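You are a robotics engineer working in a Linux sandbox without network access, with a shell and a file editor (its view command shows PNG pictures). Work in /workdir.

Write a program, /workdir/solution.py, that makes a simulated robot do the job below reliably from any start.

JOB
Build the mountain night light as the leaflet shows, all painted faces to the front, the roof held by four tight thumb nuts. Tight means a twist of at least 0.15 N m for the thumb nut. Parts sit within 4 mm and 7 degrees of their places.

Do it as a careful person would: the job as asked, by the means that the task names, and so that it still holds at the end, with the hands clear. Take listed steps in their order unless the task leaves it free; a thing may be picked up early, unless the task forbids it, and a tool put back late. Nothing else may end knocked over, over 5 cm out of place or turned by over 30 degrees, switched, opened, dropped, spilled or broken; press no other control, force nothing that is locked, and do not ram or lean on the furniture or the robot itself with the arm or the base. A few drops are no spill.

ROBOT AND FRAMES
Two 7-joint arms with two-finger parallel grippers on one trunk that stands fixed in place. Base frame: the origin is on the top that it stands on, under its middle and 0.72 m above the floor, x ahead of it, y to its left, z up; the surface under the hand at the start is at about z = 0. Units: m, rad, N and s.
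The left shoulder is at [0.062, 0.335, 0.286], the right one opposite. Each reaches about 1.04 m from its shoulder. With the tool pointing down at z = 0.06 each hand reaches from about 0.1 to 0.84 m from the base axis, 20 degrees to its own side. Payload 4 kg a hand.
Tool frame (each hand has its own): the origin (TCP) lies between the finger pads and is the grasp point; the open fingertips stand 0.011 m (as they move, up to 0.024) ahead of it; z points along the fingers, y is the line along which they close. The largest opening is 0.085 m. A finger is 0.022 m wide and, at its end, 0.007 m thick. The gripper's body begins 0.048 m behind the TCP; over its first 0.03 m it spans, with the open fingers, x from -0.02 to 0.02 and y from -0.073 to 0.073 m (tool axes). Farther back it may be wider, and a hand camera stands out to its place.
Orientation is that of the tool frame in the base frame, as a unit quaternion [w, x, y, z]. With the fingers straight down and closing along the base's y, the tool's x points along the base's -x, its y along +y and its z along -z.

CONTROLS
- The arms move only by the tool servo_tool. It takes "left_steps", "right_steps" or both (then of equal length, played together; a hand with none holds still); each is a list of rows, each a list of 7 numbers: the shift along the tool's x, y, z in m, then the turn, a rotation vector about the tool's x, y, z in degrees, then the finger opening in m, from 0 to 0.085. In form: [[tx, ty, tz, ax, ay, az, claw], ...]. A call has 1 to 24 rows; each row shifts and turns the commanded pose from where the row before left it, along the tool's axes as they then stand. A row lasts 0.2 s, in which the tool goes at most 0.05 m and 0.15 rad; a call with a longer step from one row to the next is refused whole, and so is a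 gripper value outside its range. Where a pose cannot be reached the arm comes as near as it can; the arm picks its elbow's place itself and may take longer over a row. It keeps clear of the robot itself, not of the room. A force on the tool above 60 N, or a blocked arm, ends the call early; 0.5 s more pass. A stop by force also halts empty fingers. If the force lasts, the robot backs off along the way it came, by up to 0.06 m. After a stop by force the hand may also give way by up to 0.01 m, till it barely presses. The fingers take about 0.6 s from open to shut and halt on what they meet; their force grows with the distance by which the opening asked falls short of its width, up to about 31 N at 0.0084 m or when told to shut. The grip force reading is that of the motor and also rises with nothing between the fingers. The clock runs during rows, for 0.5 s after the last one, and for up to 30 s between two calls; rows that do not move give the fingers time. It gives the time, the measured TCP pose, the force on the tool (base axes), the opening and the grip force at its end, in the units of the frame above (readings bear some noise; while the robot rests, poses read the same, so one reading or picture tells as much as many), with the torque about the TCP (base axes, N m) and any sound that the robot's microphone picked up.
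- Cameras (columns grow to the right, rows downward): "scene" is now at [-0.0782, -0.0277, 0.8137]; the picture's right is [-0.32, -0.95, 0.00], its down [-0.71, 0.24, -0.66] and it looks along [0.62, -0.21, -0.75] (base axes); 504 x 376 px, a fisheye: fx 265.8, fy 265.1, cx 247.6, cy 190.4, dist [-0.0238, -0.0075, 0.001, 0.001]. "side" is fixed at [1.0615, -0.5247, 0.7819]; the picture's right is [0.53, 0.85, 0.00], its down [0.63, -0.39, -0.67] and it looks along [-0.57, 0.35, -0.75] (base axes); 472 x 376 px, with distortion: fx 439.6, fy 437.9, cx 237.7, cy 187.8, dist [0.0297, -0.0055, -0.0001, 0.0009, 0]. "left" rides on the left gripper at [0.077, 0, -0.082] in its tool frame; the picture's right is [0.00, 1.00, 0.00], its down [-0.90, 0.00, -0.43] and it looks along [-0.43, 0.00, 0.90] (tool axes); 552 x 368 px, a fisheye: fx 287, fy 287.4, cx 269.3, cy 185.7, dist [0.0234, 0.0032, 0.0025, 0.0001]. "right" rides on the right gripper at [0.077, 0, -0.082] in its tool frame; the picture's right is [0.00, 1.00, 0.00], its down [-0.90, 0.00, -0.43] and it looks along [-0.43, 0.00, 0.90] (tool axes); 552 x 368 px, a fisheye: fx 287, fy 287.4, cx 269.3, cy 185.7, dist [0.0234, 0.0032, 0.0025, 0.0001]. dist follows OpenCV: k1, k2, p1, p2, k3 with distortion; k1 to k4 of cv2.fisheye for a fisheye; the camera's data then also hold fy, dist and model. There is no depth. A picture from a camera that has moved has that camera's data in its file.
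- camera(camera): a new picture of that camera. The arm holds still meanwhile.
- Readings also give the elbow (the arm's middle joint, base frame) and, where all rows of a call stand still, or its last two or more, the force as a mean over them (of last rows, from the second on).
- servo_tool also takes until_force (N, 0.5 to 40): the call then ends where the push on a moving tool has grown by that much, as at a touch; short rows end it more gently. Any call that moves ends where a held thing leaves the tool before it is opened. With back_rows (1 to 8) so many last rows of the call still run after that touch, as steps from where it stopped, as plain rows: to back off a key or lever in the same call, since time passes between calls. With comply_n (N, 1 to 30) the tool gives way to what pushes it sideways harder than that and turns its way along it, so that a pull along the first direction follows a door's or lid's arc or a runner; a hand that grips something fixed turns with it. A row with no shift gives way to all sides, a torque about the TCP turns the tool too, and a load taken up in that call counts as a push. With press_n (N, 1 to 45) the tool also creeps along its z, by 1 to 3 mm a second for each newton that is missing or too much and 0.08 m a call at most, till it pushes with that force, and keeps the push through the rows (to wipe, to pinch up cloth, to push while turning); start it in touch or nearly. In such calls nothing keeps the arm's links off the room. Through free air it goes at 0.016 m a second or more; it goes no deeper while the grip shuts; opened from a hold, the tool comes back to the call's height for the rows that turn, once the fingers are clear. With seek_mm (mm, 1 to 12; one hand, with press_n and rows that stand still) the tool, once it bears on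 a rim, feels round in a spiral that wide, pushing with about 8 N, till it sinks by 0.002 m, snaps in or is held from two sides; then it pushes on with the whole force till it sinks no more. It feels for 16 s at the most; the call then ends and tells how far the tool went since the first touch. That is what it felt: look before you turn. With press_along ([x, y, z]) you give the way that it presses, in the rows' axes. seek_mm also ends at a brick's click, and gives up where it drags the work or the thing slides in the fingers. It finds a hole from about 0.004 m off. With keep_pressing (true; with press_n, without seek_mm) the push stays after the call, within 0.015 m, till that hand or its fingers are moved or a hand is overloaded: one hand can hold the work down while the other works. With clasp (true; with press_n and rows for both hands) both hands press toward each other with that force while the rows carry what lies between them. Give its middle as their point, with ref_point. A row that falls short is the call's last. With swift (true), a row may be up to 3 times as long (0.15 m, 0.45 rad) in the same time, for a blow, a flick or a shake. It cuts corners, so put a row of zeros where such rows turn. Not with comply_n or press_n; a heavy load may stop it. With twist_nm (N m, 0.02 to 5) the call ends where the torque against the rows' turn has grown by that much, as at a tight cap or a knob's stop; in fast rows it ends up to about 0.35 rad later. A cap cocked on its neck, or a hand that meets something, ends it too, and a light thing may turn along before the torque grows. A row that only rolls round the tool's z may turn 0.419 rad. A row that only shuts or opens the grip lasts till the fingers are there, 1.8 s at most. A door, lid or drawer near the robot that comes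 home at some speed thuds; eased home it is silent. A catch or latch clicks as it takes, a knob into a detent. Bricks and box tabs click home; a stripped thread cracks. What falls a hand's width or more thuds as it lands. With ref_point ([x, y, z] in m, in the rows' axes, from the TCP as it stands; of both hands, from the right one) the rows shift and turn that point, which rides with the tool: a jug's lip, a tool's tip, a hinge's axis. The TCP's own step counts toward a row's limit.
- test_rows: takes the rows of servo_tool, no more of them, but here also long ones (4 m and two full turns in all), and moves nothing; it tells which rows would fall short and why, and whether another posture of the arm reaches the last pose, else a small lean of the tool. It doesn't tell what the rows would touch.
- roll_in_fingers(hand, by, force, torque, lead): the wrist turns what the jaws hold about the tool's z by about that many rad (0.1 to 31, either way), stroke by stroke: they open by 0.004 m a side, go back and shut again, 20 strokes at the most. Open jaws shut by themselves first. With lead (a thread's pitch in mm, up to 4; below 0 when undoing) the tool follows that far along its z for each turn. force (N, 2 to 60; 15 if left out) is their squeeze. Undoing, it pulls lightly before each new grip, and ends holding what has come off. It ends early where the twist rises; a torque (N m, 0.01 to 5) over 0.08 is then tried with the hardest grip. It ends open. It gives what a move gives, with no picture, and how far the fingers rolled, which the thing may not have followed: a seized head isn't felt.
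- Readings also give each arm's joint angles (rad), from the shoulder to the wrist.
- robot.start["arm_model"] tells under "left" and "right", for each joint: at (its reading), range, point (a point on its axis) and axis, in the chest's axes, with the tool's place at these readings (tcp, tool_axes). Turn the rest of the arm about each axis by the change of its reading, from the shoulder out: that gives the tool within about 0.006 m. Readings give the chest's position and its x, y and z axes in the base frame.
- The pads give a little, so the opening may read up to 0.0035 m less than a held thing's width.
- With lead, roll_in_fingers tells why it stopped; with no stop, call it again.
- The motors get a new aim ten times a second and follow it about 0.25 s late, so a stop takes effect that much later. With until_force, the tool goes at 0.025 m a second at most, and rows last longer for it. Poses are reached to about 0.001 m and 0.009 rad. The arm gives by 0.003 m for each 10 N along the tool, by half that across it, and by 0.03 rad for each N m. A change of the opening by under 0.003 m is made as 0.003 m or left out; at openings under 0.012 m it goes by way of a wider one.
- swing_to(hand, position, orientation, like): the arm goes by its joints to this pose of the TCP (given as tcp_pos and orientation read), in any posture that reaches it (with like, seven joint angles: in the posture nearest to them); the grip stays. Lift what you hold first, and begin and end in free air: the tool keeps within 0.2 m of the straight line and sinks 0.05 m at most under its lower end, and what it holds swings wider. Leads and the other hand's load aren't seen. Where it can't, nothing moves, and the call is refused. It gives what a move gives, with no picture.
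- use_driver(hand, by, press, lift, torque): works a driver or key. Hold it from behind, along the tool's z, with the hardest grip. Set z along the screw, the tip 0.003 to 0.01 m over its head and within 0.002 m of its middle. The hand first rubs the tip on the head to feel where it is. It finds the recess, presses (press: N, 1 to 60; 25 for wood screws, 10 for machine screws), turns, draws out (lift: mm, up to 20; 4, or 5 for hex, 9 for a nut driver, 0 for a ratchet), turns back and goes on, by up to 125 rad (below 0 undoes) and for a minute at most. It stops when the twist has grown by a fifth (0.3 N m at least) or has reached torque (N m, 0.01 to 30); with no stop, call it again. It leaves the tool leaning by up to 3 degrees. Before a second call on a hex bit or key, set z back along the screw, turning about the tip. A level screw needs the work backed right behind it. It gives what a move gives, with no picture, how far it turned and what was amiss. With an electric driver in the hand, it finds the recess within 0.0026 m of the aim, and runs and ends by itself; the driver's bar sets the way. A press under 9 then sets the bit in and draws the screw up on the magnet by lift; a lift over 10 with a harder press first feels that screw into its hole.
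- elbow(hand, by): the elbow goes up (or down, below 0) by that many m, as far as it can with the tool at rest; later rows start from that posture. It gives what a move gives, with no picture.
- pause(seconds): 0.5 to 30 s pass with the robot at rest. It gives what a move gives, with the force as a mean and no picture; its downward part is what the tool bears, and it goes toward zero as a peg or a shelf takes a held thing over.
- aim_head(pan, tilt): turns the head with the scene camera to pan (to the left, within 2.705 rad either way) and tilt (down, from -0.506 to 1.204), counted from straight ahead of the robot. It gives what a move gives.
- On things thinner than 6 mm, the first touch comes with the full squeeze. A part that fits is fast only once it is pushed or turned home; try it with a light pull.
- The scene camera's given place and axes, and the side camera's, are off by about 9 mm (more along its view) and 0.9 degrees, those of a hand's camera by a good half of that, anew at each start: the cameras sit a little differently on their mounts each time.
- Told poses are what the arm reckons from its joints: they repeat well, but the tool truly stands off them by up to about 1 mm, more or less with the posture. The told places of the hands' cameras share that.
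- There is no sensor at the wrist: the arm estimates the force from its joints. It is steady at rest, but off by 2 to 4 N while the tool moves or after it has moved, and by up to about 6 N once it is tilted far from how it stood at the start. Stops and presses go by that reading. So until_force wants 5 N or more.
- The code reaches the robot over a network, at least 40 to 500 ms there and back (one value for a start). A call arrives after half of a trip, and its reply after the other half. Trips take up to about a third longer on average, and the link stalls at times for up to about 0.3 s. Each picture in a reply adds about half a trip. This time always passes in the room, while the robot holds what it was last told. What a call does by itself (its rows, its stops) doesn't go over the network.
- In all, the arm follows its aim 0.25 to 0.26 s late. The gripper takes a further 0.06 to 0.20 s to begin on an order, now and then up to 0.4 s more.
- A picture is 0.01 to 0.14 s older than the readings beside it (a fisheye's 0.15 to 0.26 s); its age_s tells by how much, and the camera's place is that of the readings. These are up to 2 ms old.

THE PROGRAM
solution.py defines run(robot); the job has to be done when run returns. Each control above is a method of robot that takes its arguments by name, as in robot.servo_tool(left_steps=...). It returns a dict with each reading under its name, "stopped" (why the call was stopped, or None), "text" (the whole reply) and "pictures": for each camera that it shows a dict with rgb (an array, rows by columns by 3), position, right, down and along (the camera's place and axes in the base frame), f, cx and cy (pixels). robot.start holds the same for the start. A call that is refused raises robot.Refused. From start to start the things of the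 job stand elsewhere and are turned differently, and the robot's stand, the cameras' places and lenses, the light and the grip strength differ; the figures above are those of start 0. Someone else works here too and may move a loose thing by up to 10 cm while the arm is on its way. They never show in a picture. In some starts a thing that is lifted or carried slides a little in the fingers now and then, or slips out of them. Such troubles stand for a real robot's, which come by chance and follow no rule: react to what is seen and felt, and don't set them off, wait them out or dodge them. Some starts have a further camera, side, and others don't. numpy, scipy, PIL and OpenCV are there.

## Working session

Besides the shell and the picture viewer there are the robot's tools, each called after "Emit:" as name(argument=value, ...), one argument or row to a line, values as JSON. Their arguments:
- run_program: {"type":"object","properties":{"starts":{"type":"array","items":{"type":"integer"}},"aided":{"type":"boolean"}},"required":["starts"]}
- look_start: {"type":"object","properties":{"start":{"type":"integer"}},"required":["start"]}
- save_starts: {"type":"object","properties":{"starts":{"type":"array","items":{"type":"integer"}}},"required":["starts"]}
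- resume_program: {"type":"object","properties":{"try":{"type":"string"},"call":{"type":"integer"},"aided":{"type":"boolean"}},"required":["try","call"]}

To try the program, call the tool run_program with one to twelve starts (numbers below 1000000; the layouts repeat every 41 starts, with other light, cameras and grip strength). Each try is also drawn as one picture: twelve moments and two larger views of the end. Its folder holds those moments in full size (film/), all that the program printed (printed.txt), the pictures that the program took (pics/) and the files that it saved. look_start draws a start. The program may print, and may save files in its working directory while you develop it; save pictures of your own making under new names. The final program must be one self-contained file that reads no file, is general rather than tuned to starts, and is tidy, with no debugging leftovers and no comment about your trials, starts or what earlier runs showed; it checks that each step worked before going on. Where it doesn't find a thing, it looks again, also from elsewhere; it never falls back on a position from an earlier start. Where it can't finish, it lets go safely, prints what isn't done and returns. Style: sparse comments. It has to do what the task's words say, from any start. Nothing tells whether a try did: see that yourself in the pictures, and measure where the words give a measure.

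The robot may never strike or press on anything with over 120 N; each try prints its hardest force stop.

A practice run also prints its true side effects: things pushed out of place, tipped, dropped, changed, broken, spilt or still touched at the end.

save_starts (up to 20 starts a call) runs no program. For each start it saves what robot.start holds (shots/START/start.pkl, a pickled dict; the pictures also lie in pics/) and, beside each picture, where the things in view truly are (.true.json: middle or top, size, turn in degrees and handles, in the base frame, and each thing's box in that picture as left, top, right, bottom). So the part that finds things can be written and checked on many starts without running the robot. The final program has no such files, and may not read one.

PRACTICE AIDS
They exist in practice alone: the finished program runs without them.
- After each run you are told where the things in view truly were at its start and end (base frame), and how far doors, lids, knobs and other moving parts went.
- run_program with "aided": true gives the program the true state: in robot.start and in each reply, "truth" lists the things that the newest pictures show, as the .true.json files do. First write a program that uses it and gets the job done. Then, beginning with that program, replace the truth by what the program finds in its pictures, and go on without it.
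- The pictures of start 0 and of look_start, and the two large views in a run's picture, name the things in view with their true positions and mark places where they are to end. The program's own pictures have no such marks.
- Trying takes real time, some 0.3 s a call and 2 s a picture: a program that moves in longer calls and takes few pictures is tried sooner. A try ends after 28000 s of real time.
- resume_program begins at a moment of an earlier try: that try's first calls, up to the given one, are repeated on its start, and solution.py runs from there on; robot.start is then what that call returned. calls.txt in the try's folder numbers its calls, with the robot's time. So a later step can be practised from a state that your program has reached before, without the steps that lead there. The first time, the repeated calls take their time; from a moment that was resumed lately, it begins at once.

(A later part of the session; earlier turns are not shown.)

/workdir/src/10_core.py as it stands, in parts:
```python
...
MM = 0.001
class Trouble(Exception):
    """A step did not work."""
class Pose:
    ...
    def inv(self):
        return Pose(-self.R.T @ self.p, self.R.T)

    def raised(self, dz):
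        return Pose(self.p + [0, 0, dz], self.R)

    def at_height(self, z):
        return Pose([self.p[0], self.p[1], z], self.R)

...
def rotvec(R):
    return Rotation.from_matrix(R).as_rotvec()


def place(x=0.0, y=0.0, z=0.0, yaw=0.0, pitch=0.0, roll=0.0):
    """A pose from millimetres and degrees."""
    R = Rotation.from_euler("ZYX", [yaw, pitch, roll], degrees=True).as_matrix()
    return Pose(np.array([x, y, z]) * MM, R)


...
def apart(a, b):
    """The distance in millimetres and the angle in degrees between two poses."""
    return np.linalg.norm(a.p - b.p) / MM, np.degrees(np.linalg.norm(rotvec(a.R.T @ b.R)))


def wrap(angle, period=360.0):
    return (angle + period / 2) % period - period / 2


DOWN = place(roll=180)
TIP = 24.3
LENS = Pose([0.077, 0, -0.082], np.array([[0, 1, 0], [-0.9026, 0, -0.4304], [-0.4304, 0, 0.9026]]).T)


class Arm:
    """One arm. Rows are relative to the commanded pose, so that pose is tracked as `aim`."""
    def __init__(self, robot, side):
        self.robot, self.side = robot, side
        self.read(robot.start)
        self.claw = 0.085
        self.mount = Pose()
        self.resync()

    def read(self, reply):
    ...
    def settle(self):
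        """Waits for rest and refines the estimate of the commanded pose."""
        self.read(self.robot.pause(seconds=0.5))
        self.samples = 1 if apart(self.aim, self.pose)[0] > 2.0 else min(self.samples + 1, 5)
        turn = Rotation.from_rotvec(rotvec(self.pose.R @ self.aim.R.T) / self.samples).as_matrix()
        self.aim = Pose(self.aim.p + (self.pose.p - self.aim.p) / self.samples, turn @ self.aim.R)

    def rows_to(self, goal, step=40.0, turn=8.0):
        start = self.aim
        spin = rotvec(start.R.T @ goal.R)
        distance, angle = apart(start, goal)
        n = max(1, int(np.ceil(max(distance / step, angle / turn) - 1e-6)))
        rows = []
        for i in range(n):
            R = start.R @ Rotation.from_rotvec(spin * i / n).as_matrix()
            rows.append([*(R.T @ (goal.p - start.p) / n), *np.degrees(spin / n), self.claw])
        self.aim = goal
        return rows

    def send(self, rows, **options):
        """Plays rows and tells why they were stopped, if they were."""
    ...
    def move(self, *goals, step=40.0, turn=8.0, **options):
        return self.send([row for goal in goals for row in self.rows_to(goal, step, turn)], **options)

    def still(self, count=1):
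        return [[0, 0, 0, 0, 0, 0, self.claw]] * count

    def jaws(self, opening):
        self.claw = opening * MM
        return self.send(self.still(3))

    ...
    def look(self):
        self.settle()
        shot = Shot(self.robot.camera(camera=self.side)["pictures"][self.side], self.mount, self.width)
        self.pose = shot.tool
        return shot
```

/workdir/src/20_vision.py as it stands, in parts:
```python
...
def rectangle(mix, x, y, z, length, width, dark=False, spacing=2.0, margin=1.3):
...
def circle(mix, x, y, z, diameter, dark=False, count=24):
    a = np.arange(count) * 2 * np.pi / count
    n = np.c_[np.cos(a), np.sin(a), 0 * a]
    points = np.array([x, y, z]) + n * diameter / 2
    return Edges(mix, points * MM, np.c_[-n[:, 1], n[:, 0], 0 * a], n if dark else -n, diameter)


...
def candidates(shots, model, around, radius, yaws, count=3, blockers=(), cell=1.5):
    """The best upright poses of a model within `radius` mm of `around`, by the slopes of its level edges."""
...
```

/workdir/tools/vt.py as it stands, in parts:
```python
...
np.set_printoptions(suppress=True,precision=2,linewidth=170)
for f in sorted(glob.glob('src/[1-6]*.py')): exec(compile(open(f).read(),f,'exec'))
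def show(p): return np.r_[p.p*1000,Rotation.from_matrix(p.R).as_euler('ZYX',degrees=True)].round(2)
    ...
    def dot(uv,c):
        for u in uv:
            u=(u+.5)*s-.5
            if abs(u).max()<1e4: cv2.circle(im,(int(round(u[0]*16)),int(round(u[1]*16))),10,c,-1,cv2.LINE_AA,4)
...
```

```bash
cd /workdir && python3 - <<'E'
import re
s=open('src/10_core.py').read()
s=s.replace('''DOWN = place(roll=180)
TIP = 24.3
''','''DOWN = place(roll=180)
TIP = 24.3
WRIST = np.array([0, 0, -0.3095])
NEAREST, FARTHEST = 0.26, 0.72
''')
s=s.replace('''        self.robot, self.side = robot, side
        self.read(robot.start)
''','''        self.robot, self.side = robot, side
        model = robot.start["arm_model"][side]
        self.shoulder = np.add(robot.start["chest position"], model["point"][1])
        self.sense = np.sign(np.dot(model["axis"][6], model["tool_axes"][2]))
        self.read(robot.start)
''')
s=s.replace('''    def rows_to(self, goal''','''    def strain(self, pose):
        """By how many millimetres a pose lies outside the arm's easy reach."""
        span = np.linalg.norm(pose(WRIST) - self.shoulder)
        return max(NEAREST - span, span - FARTHEST, 0.0) / MM

    def within_reach(self, pose):
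        way = pose(WRIST) - self.shoulder
        span = np.clip(np.linalg.norm(way), NEAREST, FARTHEST)
        stretch = np.sqrt(span ** 2 - way[2] ** 2) / np.hypot(*way[:2]) - 1
        return Pose(pose.p + way * [stretch, stretch, 0], pose.R)

    def turn_to(self, goal):
        """The turn about the vertical to a goal, the way round that the wrist allows, and the wrist's angle there."""
        here, there = (np.degrees(np.arctan2(*(pose(WRIST) - self.shoulder)[1::-1])) for pose in (self.aim, goal))
        turn = wrap(goal.yaw - self.aim.yaw)
        joint = np.degrees(self.joints[6]) - self.sense * (turn - wrap(there - here))
        return turn + self.sense * (joint - wrap(joint)), wrap(joint)

    def rows_to(self, goal''')
s=s.replace('''    def still(self, count=1):''','''    def travel(self, goal, height):
        """Rises to `height` and goes to a pose, or as near over it as that height and the reach allow."""
        start = self.within_reach(self.aim.at_height(max(height * MM, self.aim.p[2])))
        end = self.within_reach(goal.at_height(max(height * MM, goal.p[2])))
        turn = self.turn_to(end)[0]
        lean = rotvec((place(yaw=turn).R @ start.R).T @ end.R)
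        way = [Pose(start.p + (end.p - start.p) * s,
                    place(yaw=turn * s).R @ start.R @ Rotation.from_rotvec(lean * s).as_matrix())
               for s in np.linspace(0, 1, 2 + int(abs(turn) / 90))]
        if self.move(*[pose for pose in way if max(apart(pose, self.aim)) > 0.01] or [end]):
            raise Trouble("the arm was stopped on its way")

    def still(self, count=1):''')
s=s.replace('''    def raised(self, dz):
        return Pose(self.p + [0, 0, dz], self.R)
''','''    def raised(self, millimetres):
        return Pose(self.p + [0, 0, millimetres * MM], self.R)
''')
open('src/10_core.py','w').write(s)
E
cat > src/30_kit.py <<'E'


# The kit, in millimetres. Each thing's frame has x along its length, y to the back and z up.
MAT_TOP, RACK_TOP, BASE_TOP = 8.0, 20.0, 34.0
TAB, SHEET = 12.0, 4.0
ROD_TOP = 116.0
PILLAR, NUT, ROOF = 100.0, 13.5, 5.0
RODS = [(-78, 58), (78, 58), (-78, -58), (78, -58)]
SLOTS = {"title plate": (0, -60, 50, 3.6), "pine": (-42, -39, 11, 3.6), "tent": (0, -39, 16, 3.6),
         "cabin": (40, -39, 20, 3.6), "forest": (0, -18, 62, 3.6), "hill": (0, 2, 74, 3.6),
         "mountain": (0, 22, 86, 3.6), "light bar": (0, 40.5, 90.5, 15.4), "sky": (0, 59, 98, 3.6),
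         "left screen": (-78, 0, 3.6, 56), "right screen": (78, 0, 3.6, 56)}


def base_model(filled=(), rim=True):
    slots = [rectangle(LIGHT, x, y, 0, a, b, dark=True) for name, (x, y, a, b) in SLOTS.items() if name not in filled]
    return slots + ([rectangle(WARM, 0, 0, 0, 180, 140, spacing=3.0, margin=4.0)] if rim else [])


class Thing:
    """Something that is found by the edges on its top. It looks the same after a turn of `symmetry` degrees."""

    def __init__(self, name, model, top, symmetry, pose=None):
        self.name, self.model, self.top, self.symmetry, self.pose = name, model, top, symmetry, pose
        self.load = {}

    def blockers(self, pose):
        return [Box(pose * place_, low, high) for place_, low, high in self.load.values()]


class Sheet:
    """A part with a tab. Its frame lies in the middle of its shoulder."""

    def __init__(self, name, rack, stall, outline, grip, leans):
        self.name, self.rack, self.stall = name, rack, place(*stall)
        self.outline, self.grip, self.leans = np.array(outline, float), grip, leans
        x, y, length, width = SLOTS[name]
        self.slot = place(x, y, yaw=0 if length > width else 90)
        half, self.height = self.outline.max(0)
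        self.box = (-half, -SHEET, -TAB), (half, SHEET, self.height)


ANY = (0, 5, -5, 10, -10, 15, -15, 20, -20)
SCREEN = [(-45, 98), (45, 98)]
SHEETS = {sheet.name: sheet for sheet in (
    Sheet("title plate", "panel rack", (0, -113), [(-50, 16), (50, 16)], (20, 6), (14, 18, 22)),
    Sheet("pine", "figure rack", (-60, 0), [(-9, 10), (0, 42), (9, 10)], (0, 18), (0,)),
    Sheet("tent", "figure rack", (-2, 0), [(-14, 4), (0, 30), (14, 4)], (0, 14), (8,)),
    Sheet("cabin", "figure rack", (58, 0), [(-12, 19), (0, 31), (12, 19)], (0, 14), (0,)),
    Sheet("forest", "panel rack", (0, -76), [(-64, 16), (-62, 16), (-51, 46), (-41, 16), (-31, 38), (-23, 16),
                                             (41, 16), (50, 42), (59, 16), (64, 16)], (-21, 6), ANY),
    Sheet("hill", "panel rack", (0, -39), [(-64, 24), (-42, 38), (-16, 30), (30, 56), (64, 30)], (15, 30), ANY),
    Sheet("mountain", "panel rack", (0, -2), [(-64, 45), (-26, 80), (4, 53), (25, 63), (64, 35)], (-24, 58), ANY),
    Sheet("sky", "panel rack", (0, 35), [(-64, 98), (64, 98)], (0, 74), ANY),
    Sheet("left screen", "panel rack", (0, 74), SCREEN, (0, 76), ANY),
    Sheet("right screen", "panel rack", (0, 113), SCREEN, (0, 76), ANY))}


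def new_things():
    holes = [circle(WARM, x, y, 0, 7.2, dark=True, count=12) for x, y in RODS]
    lights = [circle(BLUE, x, 0, 0, 6, dark=True, count=10) for x in (-34, -17, 0, 17, 34)]
    things = {thing.name: thing for thing in (
        Thing("base", base_model(), BASE_TOP, 360),
        Thing("panel rack", [rectangle(WARM, 0, 0, 0, 130.5, 256, spacing=3.0, margin=3.0)], RACK_TOP, 180),
        Thing("figure rack", [rectangle(WARM, 0, 0, 0, 164, 28, margin=2.0)], RACK_TOP, 180),
        Thing("light bar", [rectangle(BLUE, 0, 0, 0, 89.5, 15, margin=2.5), *lights], MAT_TOP + 26, 180),
        Thing("pillar", [circle(LIGHT, 0, 0, 0, 7.0, dark=True, count=16), circle(WARM, 0, 0, 0, 16)],
              MAT_TOP + PILLAR, 0),
        Thing("roof", [rectangle(WARM, 0, 0, 0, 180, 140, spacing=3.0, margin=4.0), *holes,
                       rectangle(LIGHT, 0, 0, 22, 70, 14, margin=3.0)], RACK_TOP + ROOF, 180),
        Thing("nut", [circle(WARM, 0, 0, 0, 6.5, dark=True, count=16), circle(WARM, 0, 0, 0, 23.4, count=32)],
              MAT_TOP + NUT, 0))}
    for sheet in SHEETS.values():
        things[sheet.rack].load[sheet.name] = (sheet.stall, *sheet.box)
    return things


def grip(x=0.0, z=0.0, lean=0.0, yaw=0.0):
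    """The tool's pose on a part, with the fingertips at x, z. A positive lean raises the camera."""
    return place(x, 0, z, yaw, -lean) * DOWN * place(z=-TIP)
E
cat > src/40_job.py <<'E'


TRAVEL = 200.0
SIGHT = Pose(LENS.p).inv()


class Builder:
    def __init__(self, robot):
        self.robot = robot
        self.things = new_things()
        self.base = self.things["base"]
        self.arm = Arm(robot, "right")
        self.held = None
        self.survey = []

    # Looking

    def park(self, arm):
        arm.travel(Pose([0.3, 0.56 * np.sign(arm.shoulder[1]), 0.4], arm.aim.R), 400)

    def view(self, spot, height, leans=ANY):
        """A tool pose with the camera `height` millimetres over a spot, heading as the spot does."""
        poses = [spot * place(z=height, pitch=-lean) * DOWN * SIGHT for lean in leans]
        return min(poses, key=self.arm.strain)

    def look_from(self, pose):
        self.arm.travel(pose, min(TRAVEL, pose.p[2] / MM))
        return self.arm.look()

    def find_base(self):
        for x, y, yaw in ((480, -100, 0), (420, -250, 0), (420, 20, 30), (340, -100, 0), (600, -120, 0)):
            spot = place(x, y, BASE_TOP, yaw)
            shot = self.look_from(self.view(spot, 400, (15, 20, 25)))
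            for _, guess in candidates([shot], self.base.model, spot, 220, np.arange(0, 360, 3.0)):
                fit = Fit([shot], self.base.model, guess, (4, 4, 6, 1, 1, 3))
                if fit.share > 0.7 and fit.expected.sum() > 400:
                    self.base.pose = place(*fit.pose.p[:2] / MM, BASE_TOP, fit.pose.yaw)
                    return
        raise Trouble("the base is not in sight")

    def calibrate(self):
        middle = self.base.pose.yaw + self.arm.sense * self.arm.turn_to(self.base.pose * DOWN)[1]
        shots, guesses = [], []
        for yaw, lean, swing, height in ((0, 0, -14, 290), (-90, 10, -10, 250), (-45, -12, -30, 250),
                                         (45, 20, 10, 250), (90, 10, -10, 250)):
            spot = place(*self.base.pose.p / MM, middle + yaw)
            shot = self.look_from(self.view(spot * place(-height * np.tan(np.radians(swing))), height, (lean,)))
            for _, guess in candidates([shot], self.base.model, self.base.pose, 130, np.arange(-45, 46, 3.0), 1):
                fit = Fit([shot], self.base.model, guess, (4, 4, 6, 1, 1, 3))
                if fit.share > 0.6:
                    shots.append(shot)
                    guesses.append(fit.pose)
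        self.arm.mount, self.base.pose, error = calibrate(shots, self.base.model, guesses, BASE_TOP)
        log("calibrated", len(shots), error, show(self.arm.mount), show(self.base.pose))

    def prepare(self):
        left = Arm(self.robot, "left")
        self.park(left)
        self.find_base()
        corners = [self.base.pose * place(x, y) * grip() for x in (-260, 300) for y in (-130, 110)]
        if sum(map(left.strain, corners)) < sum(map(self.arm.strain, corners)):
            self.park(self.arm)
            self.arm = left
            left.travel(self.base.pose * DOWN, 380)
        self.calibrate()

    def look_round(self):
        self.survey = [self.look_from(self.view(self.base.pose * place(x), 330, (15, 20, 25))) for x in (-210, 0, 200)]

    def search(self, thing, shots, around, radius, count=1):
        yaws = np.arange(-thing.symmetry / 2, thing.symmetry / 2, 3.0) if thing.symmetry else [0.0]
        found = []
        for _, guess in candidates(shots, thing.model, around.at_height(thing.top * MM), radius, yaws, count + 2):
            fit = Fit(shots, thing.model, guess, (3, 3, 0, 0, 0, 3 * bool(thing.symmetry)), thing.blockers(guess))
            log("  search", thing.name, _, show(self.base.pose.inv() * fit.pose), fit.share, fit.expected.sum())
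            if fit.share > 0.6:
                found.append(fit.pose)
        return found[:count]

    def refit(self, thing, shot):
        blockers = thing.blockers(thing.pose)
        if self.held:
            blockers.append(Box(shot.tool * self.held[0].inv(), *self.held[1]))
        fit = Fit([shot], thing.model, thing.pose, (2, 2, 0.5, 0, 0, 1.0 * bool(thing.symmetry)), blockers)
        log("  refit", thing.name, show(thing.pose.inv() * fit.pose), fit.share, fit.expected.sum(), fit.spread)
        if fit.share < 0.55:
            return False
        thing.pose = fit.pose
        return True

    def locate(self, thing, over, height):
        if thing.pose is None:
            if not self.survey:
                self.look_round()
            thing.pose = self.search(thing, self.survey, self.base.pose, 380)[0]
        if not self.refit(thing, self.look_from(self.view(thing.pose * over, height))):
            raise Trouble(f"the {thing.name} is not where it was")

    # Handling

    def choose(self, grips, poses):
        def cost(g):
            return sum(self.arm.strain(pose * g) + max(0.0, abs(self.arm.turn_to(pose * g)[1]) - 150) for pose in poses)
        return min(grips, key=cost)

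    def take(self, pose, opening, clear):
        arm = self.arm
        arm.claw = opening * MM
        arm.travel(pose, pose.p[2] / MM + clear)
        if arm.move(pose.raised(clear), pose, step=5, until_force=8):
            raise Trouble("the fingers met something")
        arm.settle()
        log("  at grip", show(pose.inv() * arm.pose))
        arm.jaws(0)
        log("  gripped", arm.width, arm.reply[f"{arm.side}_grasp_force"], arm.force)

    def set_sheet(self, name):
        sheet, arm = SHEETS[name], self.arm
        rack = self.things[sheet.rack]
        over = place(45, np.clip(sheet.stall.p[1] / MM, -70, 70)) if sheet.rack == "panel rack" else place(55)
        self.locate(rack, over, 240)
        source = rack.pose * sheet.stall
        x, z = sheet.grip
        mirror = -1 if name == "title plate" else 1
        grips = [grip(x * side, z, lean, yaw) for yaw, side in ((0, 1), (180, mirror)) for lean in sheet.leans]
        slots = [sheet.slot] if "screen" not in name else [sheet.slot, sheet.slot * place(yaw=180)]
        hold = self.choose(grips, [source, self.base.pose * slots[0]]) if len(slots) == 1 else self.choose(grips, [source])
        slot = min(slots, key=lambda s: abs(arm.turn_to(self.base.pose * s * hold)[1]))
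        log(name, "grip", show(hold))
        self.take(source * hold, 14, sheet.height - z + 15)
        del rack.load[name]
        self.held = hold, sheet.box
        arm.move((source * hold).raised(TAB + 10), step=8)
        carry = BASE_TOP + ROD_TOP + TAB + 15 + hold.p[2] / MM
        arm.travel(self.base.pose * slot * hold, carry)
        self.refit(self.base, arm.look())
        arm.move((self.base.pose * slot * hold).raised(TAB + 12), step=20)
        self.refit(self.base, arm.look())
        seat = self.base.pose * slot * hold
        arm.move(seat.raised(TAB + 2), step=5)
        stopped = arm.move(seat.raised(TAB - 5), step=1, until_force=5)
        log("  entry", stopped, show(seat.inv() * arm.pose), (arm.pose.p[2] - seat.p[2]) / MM, arm.force)
        if stopped:
            arm.send(arm.still(5), press_n=8, seek_mm=3, press_along=list(arm.aim.R.T @ [0, 0, -1.0]))
            log("  seek", arm.reply["text"].split("\n")[0:3], show(seat.inv() * arm.pose))
            seat = arm.pose.at_height(seat.p[2])
        stopped = arm.move(seat.raised(-3), step=1, until_force=6)
        log("  home", stopped, show(seat.inv() * arm.pose), (arm.pose.p[2] - seat.p[2]) / MM, arm.force)
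        arm.settle()
        log("  rest", show(seat.inv() * arm.pose), arm.force)
        arm.jaws(12)
        self.held = None
        self.base.load[name] = (slot, *sheet.box)
        self.base.model = base_model(self.base.load)
        arm.move(arm.aim.raised(sheet.height - z + 10), step=10)
        self.refit(self.base, arm.look())
        arm.travel(arm.aim, TRAVEL)

    def steps(self):
        yield "prepare", self.prepare
        for name in ("title plate", "pine", "tent", "cabin", "forest", "hill", "mountain"):
            yield name, lambda: self.set_sheet(name)
E
cat > src/dev.py <<'E'


# ---- development hooks ----
import pickle, json, time, os, traceback
np.set_printoptions(suppress=True, precision=2, linewidth=170)
def show(p): return np.r_[p.p*1000,Rotation.from_matrix(p.R).as_euler('ZYX',degrees=True)].round(2)
SPY=None
def log(*a): print(f"[{SPY.n} {SPY.t:.0f}s]" if SPY else "", *[round(float(v),2) if isinstance(v,(float,np.floating)) else v for v in a], flush=True)
class Spy:
    def __init__(s,robot,n=0):
        s.r=robot; s.n=n; s.t=robot.start['t']; s.start=robot.start; s.Refused=robot.Refused; s.trace=open('trace.txt','w')
    def __getattr__(s,name):
        f=getattr(s.r,name)
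        def call(**k):
            r=f(**k); s.n+=1; s.t=r.get('t',s.t)
            o={a:(len(b) if a.endswith('steps') else b) for a,b in k.items()}
            side='left' if 'left_steps' in k or k.get('hand')=='left' else 'right' if 'right_steps' in k or k.get('hand')=='right' else getattr(s,'side','right')
            s.side=side
            notes=[l for l in r['text'].split('\n') if not l.startswith(('left_','right_','chest','head pan','t:'))]
            print(s.n,s.t,name,o,*[r.get(side+'_'+q) for q in ('tcp_pos','wrist_force','torque','gripper_width','grasp_force','joint angles')],r.get('stopped'),notes if name!='camera' else '',file=s.trace,flush=True)
            if r.get('truth') and name=='camera': print('    truth',[(t['name'],t['centre'],t['yaw'],t['tilt']) for t in r['truth']],file=s.trace,flush=True)
            return r
        return call
def dump_state(b,name):
    d=dict(b.__dict__); d.pop('robot'); arms={}
    for k,v in list(d.items()):
        if isinstance(v,Arm):
            a=dict(v.__dict__); a.pop('robot'); a['reply']=None; arms[k]=a; d.pop(k)
    for s in d.get('survey',[]): s.channels={}
    def enc(o):
        if type(o).__name__ in ('Pose','Thing','Edges','Box','Shot','Sheet','Part'): return {'__c':type(o).__name__,'id':id(o),'d':enc(o.__dict__)}
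        if isinstance(o,dict): return {k:enc(v) for k,v in o.items()}
        if isinstance(o,(list,tuple)): return type(o)(enc(v) for v in o)
        return o
    pickle.dump((enc(d),enc(arms),SPY.n),open(f'state_{name.replace(" ","_")}.pkl','wb'))
def load_state(b,path):
    seen={}
    def dec(o):
        if isinstance(o,dict) and '__c' in o:
            if o['id'] not in seen:
                x=object.__new__(globals()[o['__c']]); seen[o['id']]=x; x.__dict__.update(dec(o['d']))
            return seen[o['id']]
        if isinstance(o,dict): return {k:dec(v) for k,v in o.items()}
        if isinstance(o,(list,tuple)): return type(o)(dec(v) for v in o)
        return o
    d,arms,n=pickle.load(open(path,'rb')); d=dec(d); arms=dec(arms)
    fresh=new_things()
    b.__dict__.update(d)
    for k,t in b.things.items():
        if k in fresh and k!='base': t.model,t.top=fresh[k].model,fresh[k].top
    for k,a in arms.items():
        arm=Arm(b.robot,a['side']); arm.mount,arm.aim,arm.claw,arm.samples=a['mount'],a['aim'],a['claw'],a['samples']; setattr(b,k,arm)
    return n
def run(robot):
    global SPY
    t0=time.time(); cfg=DEV
    SPY=Spy(robot); b=Builder(SPY); skip=cfg.get('from')
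    if skip: SPY.n=load_state(b,f"/workdir/runs/{cfg['run']}/state_{skip.replace(' ','_')}.pkl")
    try:
        for name,step in b.steps():
            if skip and name!=skip: continue
            skip=None
            if name==cfg.get('until'): dump_state(b,name); log('STOP before',name); break
            dump_state(b,name); log('==',name); step()
    except Exception: traceback.print_exc(); print(traceback.format_exc())
    log('real',time.time()-t0)
E
cat > tools/build.sh <<'E'
#!/bin/bash
# usage: build.sh final | build.sh '{"run":"007_start0","from":"hill","until":"sky"}'
cd /workdir
if [ "$1" = final ]; then cat src/[1-4]*.py src/90_run.py > solution.py
else cat src/[1-4]*.py src/dev.py > solution.py; echo "DEV=${1:-{\}}" >> solution.py; fi
python3 -m py_compile solution.py && wc -l solution.py
E
chmod +x tools/build.sh; sed -i "s#src/\[1-6\]\*.py#src/[1-4]*.py#" tools/vt.py; tools/build.sh '{"until":"hill"}'; tail -2 solution.py
```

```text
741 solution.py
    log('real',time.time()-t0)
DEV={"until":"hill"}
```

Emit:
run_program(
  starts=[0,3],
  aided=true,
)

```text
start 0: the program ran to its end; ended at 213 s after 146 calls; force stops 0; side effects: none; picture: runs/006_start0/film.png
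truly, at the start (base frame, m): night light base middle [0.512, -0.171, 0.079], turned 3.0 degrees; title plate middle [0.277, -0.301, 0.022], turned 3.0 degrees; tent figure middle [0.517, -0.297, 0.029], turned 3.0 degrees; pine figure middle [0.459, -0.3, 0.035], turned 3.0 degrees; cabin figure middle [0.577, -0.295, 0.03], turned 3.0 degrees; forest panel middle [0.276, -0.264, 0.037], turned 3.0 degrees; hill panel middle [0.274, -0.227, 0.042], turned 3.0 degrees; mountain panel middle [0.272, -0.19, 0.054], turned 3.0 degrees; sky panel middle [0.271, -0.153, 0.063], turned 3.0 degrees; side screen middle [0.269, -0.114, 0.063], turned 3.0 degrees; side screen middle [0.267, -0.075, 0.063], turned 3.0 degrees; light bar middle [0.507, -0.056, 0.021], turned 3.0 degrees; night light roof middle [0.729, -0.104, 0.034], turned 3.0 degrees; corner pillar middle [0.664, -0.221, 0.058], turned 3.0 degrees; corner pillar middle [0.712, -0.219, 0.058], turned 3.0 degrees; corner pillar middle [0.76, -0.217, 0.058], turned 3.0 degrees
truly, at the end (base frame, m): night light base middle [0.512, -0.17, 0.079], turned 3.0 degrees; title plate middle [0.514, -0.23, 0.036], turned 2.0 degrees; tent figure middle [0.513, -0.209, 0.043], turned 2.0 degrees; pine figure middle [0.472, -0.211, 0.049], turned 2.0 degrees; cabin figure middle [0.554, -0.207, 0.044], turned 2.0 degrees; forest panel middle [0.512, -0.188, 0.051], turned 3.0 degrees; hill panel middle [0.274, -0.227, 0.042], turned 3.0 degrees; mountain panel middle [0.273, -0.19, 0.054], turned 3.0 degrees; sky panel middle [0.271, -0.153, 0.063], turned 3.0 degrees; side screen middle [0.269, -0.114, 0.063], turned 3.0 degrees; side screen middle [0.267, -0.075, 0.063], turned 3.0 degrees; light bar middle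 [0.507, -0.056, 0.021], turned 3.0 degrees; night light roof middle [0.729, -0.104, 0.034], turned 3.0 degrees; corner pillar middle [0.664, -0.221, 0.058], turned 3.0 degrees; corner pillar middle [0.712, -0.219, 0.058], turned 3.0 degrees; corner pillar middle [0.76, -0.217, 0.058], turned 3.0 degrees
 on the row's line, as far along as the tool got [ 0.12 -0.31 -0.2   0.07 -0.08 -0.15] 0.21 [ 0.6 -1.5  1.1]
[94 145s]   rest [ 0.12 -0.31 -0.2   0.07 -0.08 -0.15] [ 0.6 -1.6  0.9]
[98 148s]   refit base [-0.02  0.   -0.1   0.01  0.    0.  ] 0.99 564 [0.02 0.03 0.06 0.   0.   0.02]
[99 150s] == cabin
[102 152s]   refit figure rack [ 0.13 -0.02  0.01  0.03  0.    0.  ] 1.0 184 [0.08 0.03 0.26 0.   0.   0.03]
[102 152s] cabin grip [  0.    0.   38.3   0.    0.  180. ]
[105 157s]   at grip [-0.35 -0.06 -0.15 -0.13 -0.11  0.  ]
[106 160s]   gripped 4.0 27.2 [ 0.  -0.1  2.6]
[110 164s]   refit base [ 0.47  0.28 -0.1   0.01  0.    0.  ] 0.98 671 [0.05 0.04 0.13 0.   0.   0.03]
[113 167s]   refit base [-0.27 -0.12  0.12  0.01  0.    0.  ] 0.97 386 [0.04 0.05 0.09 0.   0.   0.03]
[115 170s]   entry None [ 0.15 -0.3  -6.66 -0.12 -0.23  0.  ] 6.66 [0.1 0.1 0.1]
[116 172s]   home stopped in row 10 (right hand): the force on the tool changed by as much as was asked; the commanded pose now lies on the row's line, as far along as the tool got [ 0.16 -0.6  -0.36 -0.12 -0.11  0.  ] 0.36 [-0.3  0.   0.7]
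[117 174s]   rest [ 0.16 -0.6  -0.36 -0.12 -0.11  0.  ] [ 0.  -0.1  0.3]
[121 178s]   refit base [ 0.17 -0.01  0.03 -0.03  0.    0.  ] 0.96 371 [0.04 0.05 0.09 0.   0.   0.03]
[122 179s] == forest
[125 182s]   refit panel rack [ 0.34 -0.23 -0.05 -0.03  0.    0.  ] 1.0 113 [0.09 0.07 0.29 0.   0.   0.05]
[125 182s] forest grip [-16.78   0.    29.93   0.    10.   180.  ]
[128 187s]   at grip [-0.12 -0.12  0.47 -0.11  0.24 -0.05]
[129 189s]   gripped 4.0 27.3 [ 0.3 -1.2  0.4]
[133 194s]   refit base [-0.53 -0.66 -0.14  0.01  0.    0.  ] 0.98 500 [0.07 0.03 0.14 0.   0.   0.03]
[136 197s]   refit base [0.1  0.16 0.3  0.   0.   0.  ] 0.99 428 [0.05 0.03 0.06 0.   0.   0.02]
[138 200s]   entry stopped in row 7 (right hand): the force on the tool changed by as much as was asked; the commanded pose now lies on the row's line, as far along as the tool got [ -1.12   0.65 -10.92   0.31   0.13   0.1 ] 10.94 [ 0.7 -1.6  0.6]
[139 206s]   seek ['t: 205.5', 'left_tcp_pos: [0.2999, 0.5598, 0.4003]', 'left_orientation: [-0.001, 0.0, 1.0, -0.002]'] [-0.34 -0.7   0.73 -0.33 -0.11 -0.41]
[140 207s]   home None [ 0.23 -0.    0.73 -0.1  -0.23 -0.12] -0.76 [ 0.7 -2.4  3.8]
[141 208s]   rest [ 0.25 -0.    0.83 -0.1  -0.23 -0.12] [ 0.2 -2.7  6. ]
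[145 212s]   refit base [ 0.21  0.04  0.03 -0.02  0.    0.  ] 0.99 471 [0.06 0.02 0.07 0.   0.   0.02]
[146 213s] STOP before hill
[146 213s] real 489.4

start 3: the program ran to its end; ended at 244 s after 146 calls; force stops 0; side effects: none; picture: runs/006_start3/film.png
truly, at the start (base frame, m): night light base middle [0.495, 0.005, 0.079], turned 40.0 degrees; title plate middle [0.389, -0.242, 0.022], turned 40.0 degrees; tent figure middle [0.576, -0.092, 0.029], turned 40.0 degrees; pine figure middle [0.532, -0.13, 0.035], turned 40.0 degrees; cabin figure middle [0.622, -0.053, 0.03], turned 40.0 degrees; forest panel middle [0.365, -0.213, 0.037], turned 40.0 degrees; hill panel middle [0.341, -0.185, 0.042], turned 40.0 degrees; mountain panel middle [0.317, -0.157, 0.054], turned 40.0 degrees; sky panel middle [0.293, -0.129, 0.063], turned 40.0 degrees; side screen middle [0.268, -0.099, 0.063], turned 40.0 degrees; side screen middle [0.243, -0.069, 0.063], turned 40.0 degrees; light bar middle [0.42, 0.093, 0.021], turned 40.0 degrees; night light roof middle [0.626, 0.19, 0.034], turned 40.0 degrees; corner pillar middle [0.646, 0.058, 0.058], turned 40.0 degrees; corner pillar middle [0.683, 0.089, 0.058], turned 40.0 degrees; corner pillar middle [0.719, 0.12, 0.058], turned 40.0 degrees
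truly, at the end (base frame, m): night light base middle [0.495, 0.005, 0.079], turned 40.0 degrees; title plate middle [0.533, -0.042, 0.036], turned 40.0 degrees; tent figure middle [0.52, -0.025, 0.043], turned 40.0 degrees; pine figure middle [0.488, -0.052, 0.049], turned 40.0 degrees; cabin figure middle [0.551, 0.001, 0.044], turned 40.0 degrees; forest panel middle [0.506, -0.009, 0.051], turned 40.0 degrees; hill panel middle [0.341, -0.185, 0.042], turned 40.0 degrees; mountain panel middle [0.317, -0.157, 0.054], turned 40.0 degrees; sky panel middle [0.293, -0.129, 0.063], turned 40.0 degrees; side screen middle [0.268, -0.099, 0.063], turned 40.0 degrees; side screen middle [0.243, -0.069, 0.063], turned 40.0 degrees; light bar middle [0.42, 0.093, 0.021], turned 40.0 degrees; night light roof middle [0.626, 0.19, 0.034], turned 40.0 degrees; corner pillar middle [0.646, 0.058, 0.058], turned 40.0 degrees; corner pillar middle [0.683, 0.089, 0.058], turned 40.0 degrees; corner pillar middle [0.719, 0.12, 0.058], turned 40.0 degrees
 0.   0.03]
[91 158s]   refit base [-0.05 -0.63 -0.09  0.05  0.    0.  ] 0.99 555 [0.02 0.03 0.07 0.   0.   0.03]
[93 162s]   entry None [ 1.44 -0.19 -7.38 -0.02  0.02 -0.12] 7.51 [0.9 0.9 0.4]
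[94 164s]   home None [ 0.98 -0.1   0.03 -0.02  0.02 -0.12] 0.11 [-0.4  1.5  4.7]
[95 166s]   rest [ 0.98 -0.1   0.03 -0.02  0.02 -0.12] [-0.5  1.3  4.5]
[99 170s]   refit base [-0.1   0.05  0.21 -0.02  0.    0.  ] 0.99 533 [0.02 0.03 0.07 0.   0.   0.03]
[100 173s] == cabin
[103 176s]   refit figure rack [ 0.2  -0.34 -0.52  0.02  0.    0.  ] 1.0 184 [0.09 0.03 0.27 0.   0.   0.04]
[103 176s] cabin grip [  0.    0.   38.3   0.    0.  180. ]
[106 182s]   at grip [-0.24  0.71 -0.03 -0.04  0.08  0.22]
[107 184s]   gripped 3.8 20.0 [-0.3  1.5  0.2]
[111 190s]   refit base [ 0.45  0.62 -0.6   0.01  0.    0.  ] 0.98 653 [0.05 0.04 0.14 0.   0.   0.03]
[114 193s]   refit base [-0.41 -0.57  0.39  0.03  0.    0.  ] 0.98 362 [0.04 0.05 0.09 0.   0.   0.03]
[116 197s]   entry None [-0.34  0.24 -6.07 -0.01  0.11 -0.04] 6.07 [-0.7  0.3  0.9]
[117 200s]   home stopped in row 10 (left hand): the force on the tool changed by as much as was asked; the commanded pose now lies on the row's line, as far along as the tool got [-0.17 -0.27  0.33 -0.01  0.11 -0.04] -0.33 [-1.3  0.   1. ]
[118 201s]   rest [ 0.11 -0.29  0.33 -0.01  0.11 -0.04] [-1.4  0.   1. ]
[122 206s]   refit base [ 0.31  0.07 -0.03  0.02  0.    0.  ] 0.97 351 [0.04 0.05 0.1  0.   0.   0.04]
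[123 207s] == forest
[126 212s]   refit panel rack [ 0.16 -0.02  0.01 -0.07  0.    0.  ] 0.99 115 [0.08 0.07 0.32 0.   0.   0.04]
[126 212s] forest grip [-21.    0.   30.3   0.    0.  180. ]
[129 218s]   at grip [-0.97 -0.05 -0.02 -0.02  0.11 -0.04]
[130 220s]   gripped 3.8 20.4 [-0.2  0.7 -0.1]
[134 226s]   refit base [-0.29  0.37 -0.17 -0.07  0.    0.  ] 0.98 613 [0.04 0.03 0.12 0.   0.   0.03]
[137 229s]   refit base [-0.28 -0.69  0.29  0.01  0.    0.  ] 0.99 498 [0.03 0.02 0.06 0.   0.   0.02]
[139 233s]   entry None [-0.13 -0.11 -7.08 -0.06  0.11 -0.04] 7.08 [-1.   1.1  0.3]
[140 236s]   home stopped in row 10 (left hand): the force on the tool changed by as much as was asked; the commanded pose now lies on the row's line, as far along as the tool got [-0.64 -0.28 -0.18 -0.06  0.11 -0.04] 0.18 [ 0.3 -0.3  0.3]
[141 237s]   rest [-0.64 -0.28 -0.18 -0.06  0.11 -0.04] [ 0.2 -0.3  0.4]
[145 242s]   refit base [0.25 0.47 0.03 0.02 0.   0.  ] 0.98 530 [0.03 0.02 0.07 0.   0.   0.02]
[146 244s] STOP before hill
[146 244s] real 514.48
```

```bash
cd /workdir && sed 's/the force on the tool changed by as much as was asked; the commanded pose now lies on the row.s line, as far along as the tool got//' runs/006_start0/printed.txt; sed 's/the force on the tool changed by as much as was asked; the commanded pose now lies on the row.s line, as far along as the tool got//' runs/006_start3/printed.txt | head -70; grep -n "^13[89]\|^140" runs/006_start0/trace.txt
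```

```text
[0 0s] == prepare
[20 37s] calibrated 5 0.1 [ 0.32 -1.18  1.11  0.1  -0.04  0.2 ] [ 511.99 -170.85   34.06    2.15    0.      0.  ]
[20 37s] == title plate
[29 50s]   search panel rack 0.55 [-239.88   -8.02  -14.06    0.1     0.      0.  ] 0.92 273
[29 50s]   search panel rack 0.5 [-239.92   16.39  -14.06    0.14    0.      0.  ] 0.67 271
[29 50s]   search panel rack 0.4 [-239.77  -37.95  -14.06    0.18    0.      0.  ] 0.6 243
[32 57s]   refit panel rack [-0.18 -0.75 -0.04 -0.03  0.    0.  ] 1.0 113 [0.09 0.07 0.29 0.   0.   0.04]
[32 57s] title plate grip [-10.9   -0.    28.53 180.   -22.   180.  ]
[35 65s]   at grip [-0.79  0.11 -0.44  0.05  0.15  0.26]
[36 67s]   gripped 4.0 27.2 [-0.5 -0.7 -0.1]
[40 72s]   refit base [ 0.47 -0.16  0.04  0.02  0.    0.  ] 0.99 537 [0.04 0.06 0.18 0.   0.   0.04]
[43 75s]   refit base [-0.12  0.19 -0.3   0.01  0.    0.  ] 0.99 427 [0.03 0.05 0.08 0.   0.   0.03]
[45 78s]   entry stopped in row 7 (right hand):  [ 3.88  0.09 -8.97 -0.18 -0.8  -0.14] 9.77 [-0.6  0.5  0.3]
[46 81s]   seek ['t: 81.2', 'left_tcp_pos: [0.2999, 0.5598, 0.4003]', 'left_orientation: [-0.001, 0.0, 1.0, -0.002]'] [ 1.72  0.12 -1.21  0.15 -1.97 -0.3 ]
[47 83s]   home stopped in row 4 (right hand):  [ 0.57  0.01 -1.57  0.   -0.11  0.  ] 1.67 [ 0.9 -1.1  0.2]
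[48 84s]   rest [ 0.57  0.01 -1.57  0.   -0.11  0.  ] [ 1.  -1.4  0. ]
[52 87s]   refit base [0.43 0.19 0.27 0.07 0.   0.  ] 0.99 415 [0.02 0.05 0.08 0.   0.   0.03]
[53 89s] == pine
[53 89s]   search figure rack 0.69 [   0.95 -126.7   -14.07    0.09    0.      0.  ] 0.78 298
[53 89s]   search figure rack 0.53 [ -35.32 -126.79  -14.07    0.13    0.      0.  ] 0.51 291
[53 89s]   search figure rack 0.53 [ -18.01 -126.79  -14.07    0.08    0.      0.  ] 0.53 286
[56 97s]   refit figure rack [ 0.44 -0.43  0.01 -0.23  0.    0.  ] 1.0 180 [0.09 0.03 0.28 0.   0.   0.03]
[56 97s] pine grip [  0.    0.   42.3   0.    0.  180. ]
[59 102s]   at grip [ 0.23 -0.69 -0.39  0.05  0.    0.11]
[60 103s]   gripped 4.0 27.3 [ 0.8 -2.1 -0.3]
[64 107s]   refit base [-0.51 -0.21 -0.57 -0.15  0.    0.  ] 0.99 744 [0.03 0.03 0.1  0.   0.   0.03]
[67 110s]   refit base [-0.14 -0.27  0.11  0.04  0.    0.  ] 0.99 606 [0.04 0.02 0.05 0.   0.   0.02]
[69 113s]   entry None [ 0.26  0.15 -6.48  0.08  0.    0.11] 6.48 [ 1.4 -1.   1.1]
[70 116s]   home stopped in row 10 (right hand):  [ 0.27 -0.05 -0.58  0.08  0.    0.11] 0.58 [ 0.2 -1.   1.7]
[71 117s]   rest [ 0.37  0.06 -0.58  0.08  0.    0.11] [ 0.2 -1.   1.5]
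[75 121s]   refit base [ 0.05  0.06  0.15 -0.03  0.    0.  ] 0.99 605 [0.04 0.02 0.05 0.   0.   0.02]
[76 122s] == tent
[79 125s]   refit figure rack [-0.01 -0.14  0.13  0.01  0.    0.  ] 1.0 184 [0.09 0.03 0.26 0.   0.   0.03]
[79 125s] tent grip [ -3.38   0.    38.06   0.    -8.   180.  ]
[82 129s]   at grip [ 0.63  0.1  -0.01  0.05 -0.08 -0.15]
[83 131s]   gripped 4.0 27.1 [ 0.8 -2.3 -0.4]
[87 135s]   refit base [ 0.09  0.51 -0.09  0.04  0.    0.  ] 0.98 699 [0.04 0.03 0.12 0.   0.   0.03]
[90 138s]   refit base [-0.24 -0.16  0.15 -0.01  0.    0.  ] 0.99 566 [0.02 0.03 0.06 0.   0.   0.02]
[92 141s]   entry None [ 1.11 -0.3  -6.52  0.07 -0.08 -0.15] 6.61 [ 0.3 -1.2  0.4]
[93 144s]   home stopped in row 10 (right hand):  [ 0.12 -0.31 -0.2   0.07 -0.08 -0.15] 0.21 [ 0.6 -1.5  1.1]
[94 145s]   rest [ 0.12 -0.31 -0.2   0.07 -0.08 -0.15] [ 0.6 -1.6  0.9]
[98 148s]   refit base [-0.02  0.   -0.1   0.01  0.    0.  ] 0.99 564 [0.02 0.03 0.06 0.   0.   0.02]
[99 150s] == cabin
[102 152s]   refit figure rack [ 0.13 -0.02  0.01  0.03  0.    0.  ] 1.0 184 [0.08 0.03 0.26 0.   0.   0.03]
[102 152s] cabin grip [  0.    0.   38.3   0.    0.  180. ]
[105 157s]   at grip [-0.35 -0.06 -0.15 -0.13 -0.11  0.  ]
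[106 160s]   gripped 4.0 27.2 [ 0.  -0.1  2.6]
[110 164s]   refit base [ 0.47  0.28 -0.1   0.01  0.    0.  ] 0.98 671 [0.05 0.04 0.13 0.   0.   0.03]
[113 167s]   refit base [-0.27 -0.12  0.12  0.01  0.    0.  ] 0.97 386 [0.04 0.05 0.09 0.   0.   0.03]
[115 170s]   entry None [ 0.15 -0.3  -6.66 -0.12 -0.23  0.  ] 6.66 [0.1 0.1 0.1]
[116 172s]   home stopped in row 10 (right hand):  [ 0.16 -0.6  -0.36 -0.12 -0.11  0.  ] 0.36 [-0.3  0.   0.7]
[117 174s]   rest [ 0.16 -0.6  -0.36 -0.12 -0.11  0.  ] [ 0.  -0.1  0.3]
[121 178s]   refit base [ 0.17 -0.01  0.03 -0.03  0.    0.  ] 0.96 371 [0.04 0.05 0.09 0.   0.   0.03]
[122 179s] == forest
[125 182s]   refit panel rack [ 0.34 -0.23 -0.05 -0.03  0.    0.  ] 1.0 113 [0.09 0.07 0.29 0.   0.   0.05]
[125 182s] forest grip [-16.78   0.    29.93   0.    10.   180.  ]
[128 187s]   at grip [-0.12 -0.12  0.47 -0.11  0.24 -0.05]
[129 189s]   gripped 4.0 27.3 [ 0.3 -1.2  0.4]
[133 194s]   refit base [-0.53 -0.66 -0.14  0.01  0.    0.  ] 0.98 500 [0.07 0.03 0.14 0.   0.   0.03]
[136 197s]   refit base [0.1  0.16 0.3  0.   0.   0.  ] 0.99 428 [0.05 0.03 0.06 0.   0.   0.02]
[138 200s]   entry stopped in row 7 (right hand):  [ -1.12   0.65 -10.92   0.31   0.13   0.1 ] 10.94 [ 0.7 -1.6  0.6]
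[139 206s]   seek ['t: 205.5', 'left_tcp_pos: [0.2999, 0.5598, 0.4003]', 'left_orientation: [-0.001, 0.0, 1.0, -0.002]'] [-0.34 -0.7   0.73 -0.33 -0.11 -0.41]
[140 207s]   home None [ 0.23 -0.    0.73 -0.1  -0.23 -0.12] -0.76 [ 0.7 -2.4  3.8]
[141 208s]   rest [ 0.25 -0.    0.83 -0.1  -0.23 -0.12] [ 0.2 -2.7  6. ]
[145 212s]   refit base [ 0.21  0.04  0.03 -0.02  0.    0.  ] 0.99 471 [0.06 0.02 0.07 0.   0.   0.02]
[146 213s] STOP before hill
[146 213s] real 489.4
[0 0s] == prepare
[22 52s] calibrated 5 0.13 [-0.81  2.   -4.67  0.28 -0.19  0.12] [494.54   4.4   34.12  40.09   0.     0.  ]
[22 52s] == title plate
[31 65s]   search panel rack 0.53 [-239.3    -6.68  -14.12    0.07    0.      0.  ] 0.96 262
[31 65s]   search panel rack 0.49 [-239.34   16.53  -14.12    0.1     0.      0.  ] 0.7 258
[31 65s]   search panel rack 0.38 [-239.29  -37.55  -14.12    0.07    0.      0.  ] 0.58 243
[34 73s]   refit panel rack [-0.48 -0.68  0.36  0.03  0.    0.  ] 0.99 115 [0.08 0.07 0.3  0.   0.   0.04]
[34 73s] title plate grip [ 14.12   0.    29.58   0.   -14.   180.  ]
[37 78s]   at grip [ 0.69 -0.    0.83 -0.1  -0.01  0.15]
[38 80s]   gripped 3.8 20.4 [1.  0.7 0.4]
[42 86s]   refit base [ 0.52  0.29 -0.07  0.06  0.    0.  ] 0.99 627 [0.04 0.05 0.15 0.   0.   0.03]
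[45 89s]   refit base [-0.27 -0.65 -0.14 -0.    0.    0.  ] 0.99 444 [0.03 0.04 0.08 0.   0.   0.03]
[47 93s]   entry None [ 2.08 -0.33 -6.3  -0.12  0.14  0.23] 6.61 [0.3 0.3 0. ]
[48 96s]   home stopped in row 10 (left hand):  [ 0.51 -0.2   0.63 -0.14 -0.15  0.09] -0.49 [-0.1 -0.4  0.5]
[49 97s]   rest [ 0.53 -0.2   0.53 -0.13 -0.01  0.16] [-0.4 -0.6  0.2]
[53 101s]   refit base [-0.05  0.18  0.17 -0.05  0.    0.  ] 0.98 420 [0.03 0.05 0.08 0.   0.   0.03]
[54 104s] == pine
[54 104s]   search figure rack 0.71 [   2.41 -126.04  -14.08    0.08    0.      0.  ] 1.0 262
[54 104s]   search figure rack 0.55 [ -16.5  -126.09  -14.08    0.04    0.      0.  ] 0.73 259
[54 104s]   search figure rack 0.55 [ -32.96 -126.08  -14.08    0.09    0.      0.  ] 0.7 275
[57 108s]   refit figure rack [-0.15 -0.6  -0.1  -0.09  0.    0.  ] 1.0 180 [0.09 0.03 0.29 0.   0.   0.04]
[57 108s] pine grip [  0.    0.   42.3   0.    0.  180. ]
[60 114s]   at grip [-0.32 -0.08  0.    0.21 -0.15 -0.07]
[61 115s]   gripped 3.8 20.3 [-0.8  0.7  1.2]
[65 120s]   refit base [ 0.16  0.33 -0.24  0.    0.    0.  ] 0.98 742 [0.03 0.03 0.1  0.   0.   0.03]
[68 124s]   refit base [-0.03 -0.45  0.01 -0.01  0.    0.  ] 0.99 587 [0.04 0.02 0.05 0.   0.   0.02]
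[70 128s]   entry None [-0.05 -0.05 -7.05  0.11 -0.15 -0.07] 7.05 [-0.1  0.5 -1.4]
[71 131s]   home stopped in row 10 (left hand):  [ 0.14 -0.28 -0.25  0.22 -0.15 -0.07] 0.25 [-0.3  0.9 -0.6]
[72 132s]   rest [ 0.14 -0.28 -0.25  0.11 -0.15 -0.07] [-0.2  0.9 -0.9]
[76 136s]   refit base [-0.21  0.07  0.24 -0.01  0.    0.  ] 0.99 591 [0.04 0.02 0.06 0.   0.   0.02]
[77 138s] == tent
[80 141s]   refit figure rack [-0.17  0.14  0.29 -0.02  0.    0.  ] 1.0 184 [0.09 0.03 0.27 0.   0.   0.04]
[80 141s] tent grip [ -3.38   0.    38.06   0.    -8.   180.  ]
[83 146s]   at grip [ 0.35 -0.35 -0.1  -0.04  0.02 -0.11]
[84 148s]   gripped 3.8 20.2 [0.8 0.  0.8]
[88 154s]   refit base [ 0.08  0.49 -0.08 -0.04  0.    0.  ] 0.98 700 [0.04 0.03 0.12 0.   0.   0.03]
[91 158s]   refit base [-0.05 -0.63 -0.09  0.05  0.    0.  ] 0.99 555 [0.02 0.03 0.07 0.   0.   0.03]
[93 162s]   entry None [ 1.44 -0.19 -7.38 -0.02  0.02 -0.12] 7.51 [0.9 0.9 0.4]
[94 164s]   home None [ 0.98 -0.1   0.03 -0.02  0.02 -0.12] 0.11 [-0.4  1.5  4.7]
[95 166s]   rest [ 0.98 -0.1   0.03 -0.02  0.02 -0.12] [-0.5  1.3  4.5]
[99 170s]   refit base [-0.1   0.05  0.21 -0.02  0.    0.  ] 0.99 533 [0.02 0.03 0.07 0.   0.   0.03]
[100 173s] == cabin
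[103 176s]   refit figure rack [ 0.2  -0.34 -0.52  0.02  0.    0.  ] 1.0 184 [0.09 0.03 0.27 0.   0.   0.04]
[103 176s] cabin grip [  0.    0.   38.3   0.    0.  180. ]
[106 182s]   at grip [-0.24  0.71 -0.03 -0.04  0.08  0.22]
[107 184s]   gripped 3.8 20.0 [-0.3  1.5  0.2]
[111 190s]   refit base [ 0.45  0.62 -0.6   0.01  0.    0.  ] 0.98 653 [0.05 0.04 0.14 0.   0.   0.03]
[114 193s]   refit base [-0.41 -0.57  0.39  0.03  0.    0.  ] 0.98 362 [0.04 0.05 0.09 0.   0.   0.03]
[116 197s]   entry None [-0.34  0.24 -6.07 -0.01  0.11 -0.04] 6.07 [-0.7  0.3  0.9]
[117 200s]   home stopped in row 10 (left hand):  [-0.17 -0.27  0.33 -0.01  0.11 -0.04] -0.33 [-1.3  0.   1. ]
[118 201s]   rest [ 0.11 -0.29  0.33 -0.01  0.11 -0.04] [-1.4  0.   1. ]
[122 206s]   refit base [ 0.31  0.07 -0.03  0.02  0.    0.  ] 0.97 351 [0.04 0.05 0.1  0.   0.   0.04]
[123 207s] == forest
[126 212s]   refit panel rack [ 0.16 -0.02  0.01 -0.07  0.    0.  ] 0.99 115 [0.08 0.07 0.32 0.   0.   0.04]
[126 212s] forest grip [-21.    0.   30.3   0.    0.  180. ]
[129 218s]   at grip [-0.97 -0.05 -0.02 -0.02  0.11 -0.04]
[130 220s]   gripped 3.8 20.4 [-0.2  0.7 -0.1]
[134 226s]   refit base [-0.29  0.37 -0.17 -0.07  0.    0.  ] 0.98 613 [0.04 0.03 0.12 0.   0.   0.03]
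[137 229s]   refit base [-0.28 -0.69  0.29  0.01  0.    0.  ] 0.99 498 [0.03 0.02 0.06 0.   0.   0.02]
[139 233s]   entry None [-0.13 -0.11 -7.08 -0.06  0.11 -0.04] 7.08 [-1.   1.1  0.3]
[140 236s]   home stopped in row 10 (left hand):  [-0.64 -0.28 -0.18 -0.06  0.11 -0.04] 0.18 [ 0.3 -0.3  0.3]
[141 237s]   rest [-0.64 -0.28 -0.18 -0.06  0.11 -0.04] [ 0.2 -0.3  0.4]
[145 242s]   refit base [0.25 0.47 0.03 0.02 0.   0.  ] 0.98 530 [0.03 0.02 0.07 0.   0.   0.02]
[146 244s] STOP before hill
[146 244s] real 514.48
166:138 199.9 servo_tool {'right_steps': 7, 'until_force': 5} [0.4967, -0.1903, 0.0748] [0.7, -1.6, 0.6] [0.26, 0.02, -0.09] 0.004 26.8 [0.236, 0.74, -0.072, 1.595, 0.005, 0.974, -0.264] stopped in row 7 (right hand): the force on the tool changed by as much as was asked; the commanded pose now lies on the row's line, as far along as the tool got ["right joints allow a turn about the tool's z of: [3.665, -4.189]", "stopped in row 7 (right hand): the force on the tool changed by as much as was asked; the commanded pose now lies on the row's line, as far along as the tool got"]
167:139 205.5 servo_tool {'right_steps': 5, 'press_n': 8, 'seek_mm': 3, 'press_along': [np.float64(0.17140073364283578), np.float64(0.0007602516432939303), np.float64(0.9852011015646179)]} [0.4954, -0.189, 0.0632] [1.4, -2.2, 0.9] [0.38, 0.17, -0.33] 0.004 26.8 [0.244, 0.763, -0.068, 1.6, 0.012, 0.953, -0.26] stopped in row 5 (right hand): it sank and bears again, or is held from two sides; the commanded pose is now the measured one ["right joints allow a turn about the tool's z of: [3.665, -4.189]", 'the right tool went since the first touch: [-0.0011, 0.0013, -0.0116]', 'stopped in row 5 (right hand): it sank and bears again, or is held from two sides; the commanded pose is now the measured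 one']
168:140 206.6 servo_tool {'right_steps': 3, 'until_force': 6} [0.4955, -0.189, 0.0631] [0.7, -2.4, 3.8] [0.37, 0.27, -0.33] 0.004 27.2 [0.243, 0.764, -0.07, 1.595, 0.012, 0.958, -0.26] None ["right joints allow a turn about the tool's z of: [3.665, -4.189]"]
```

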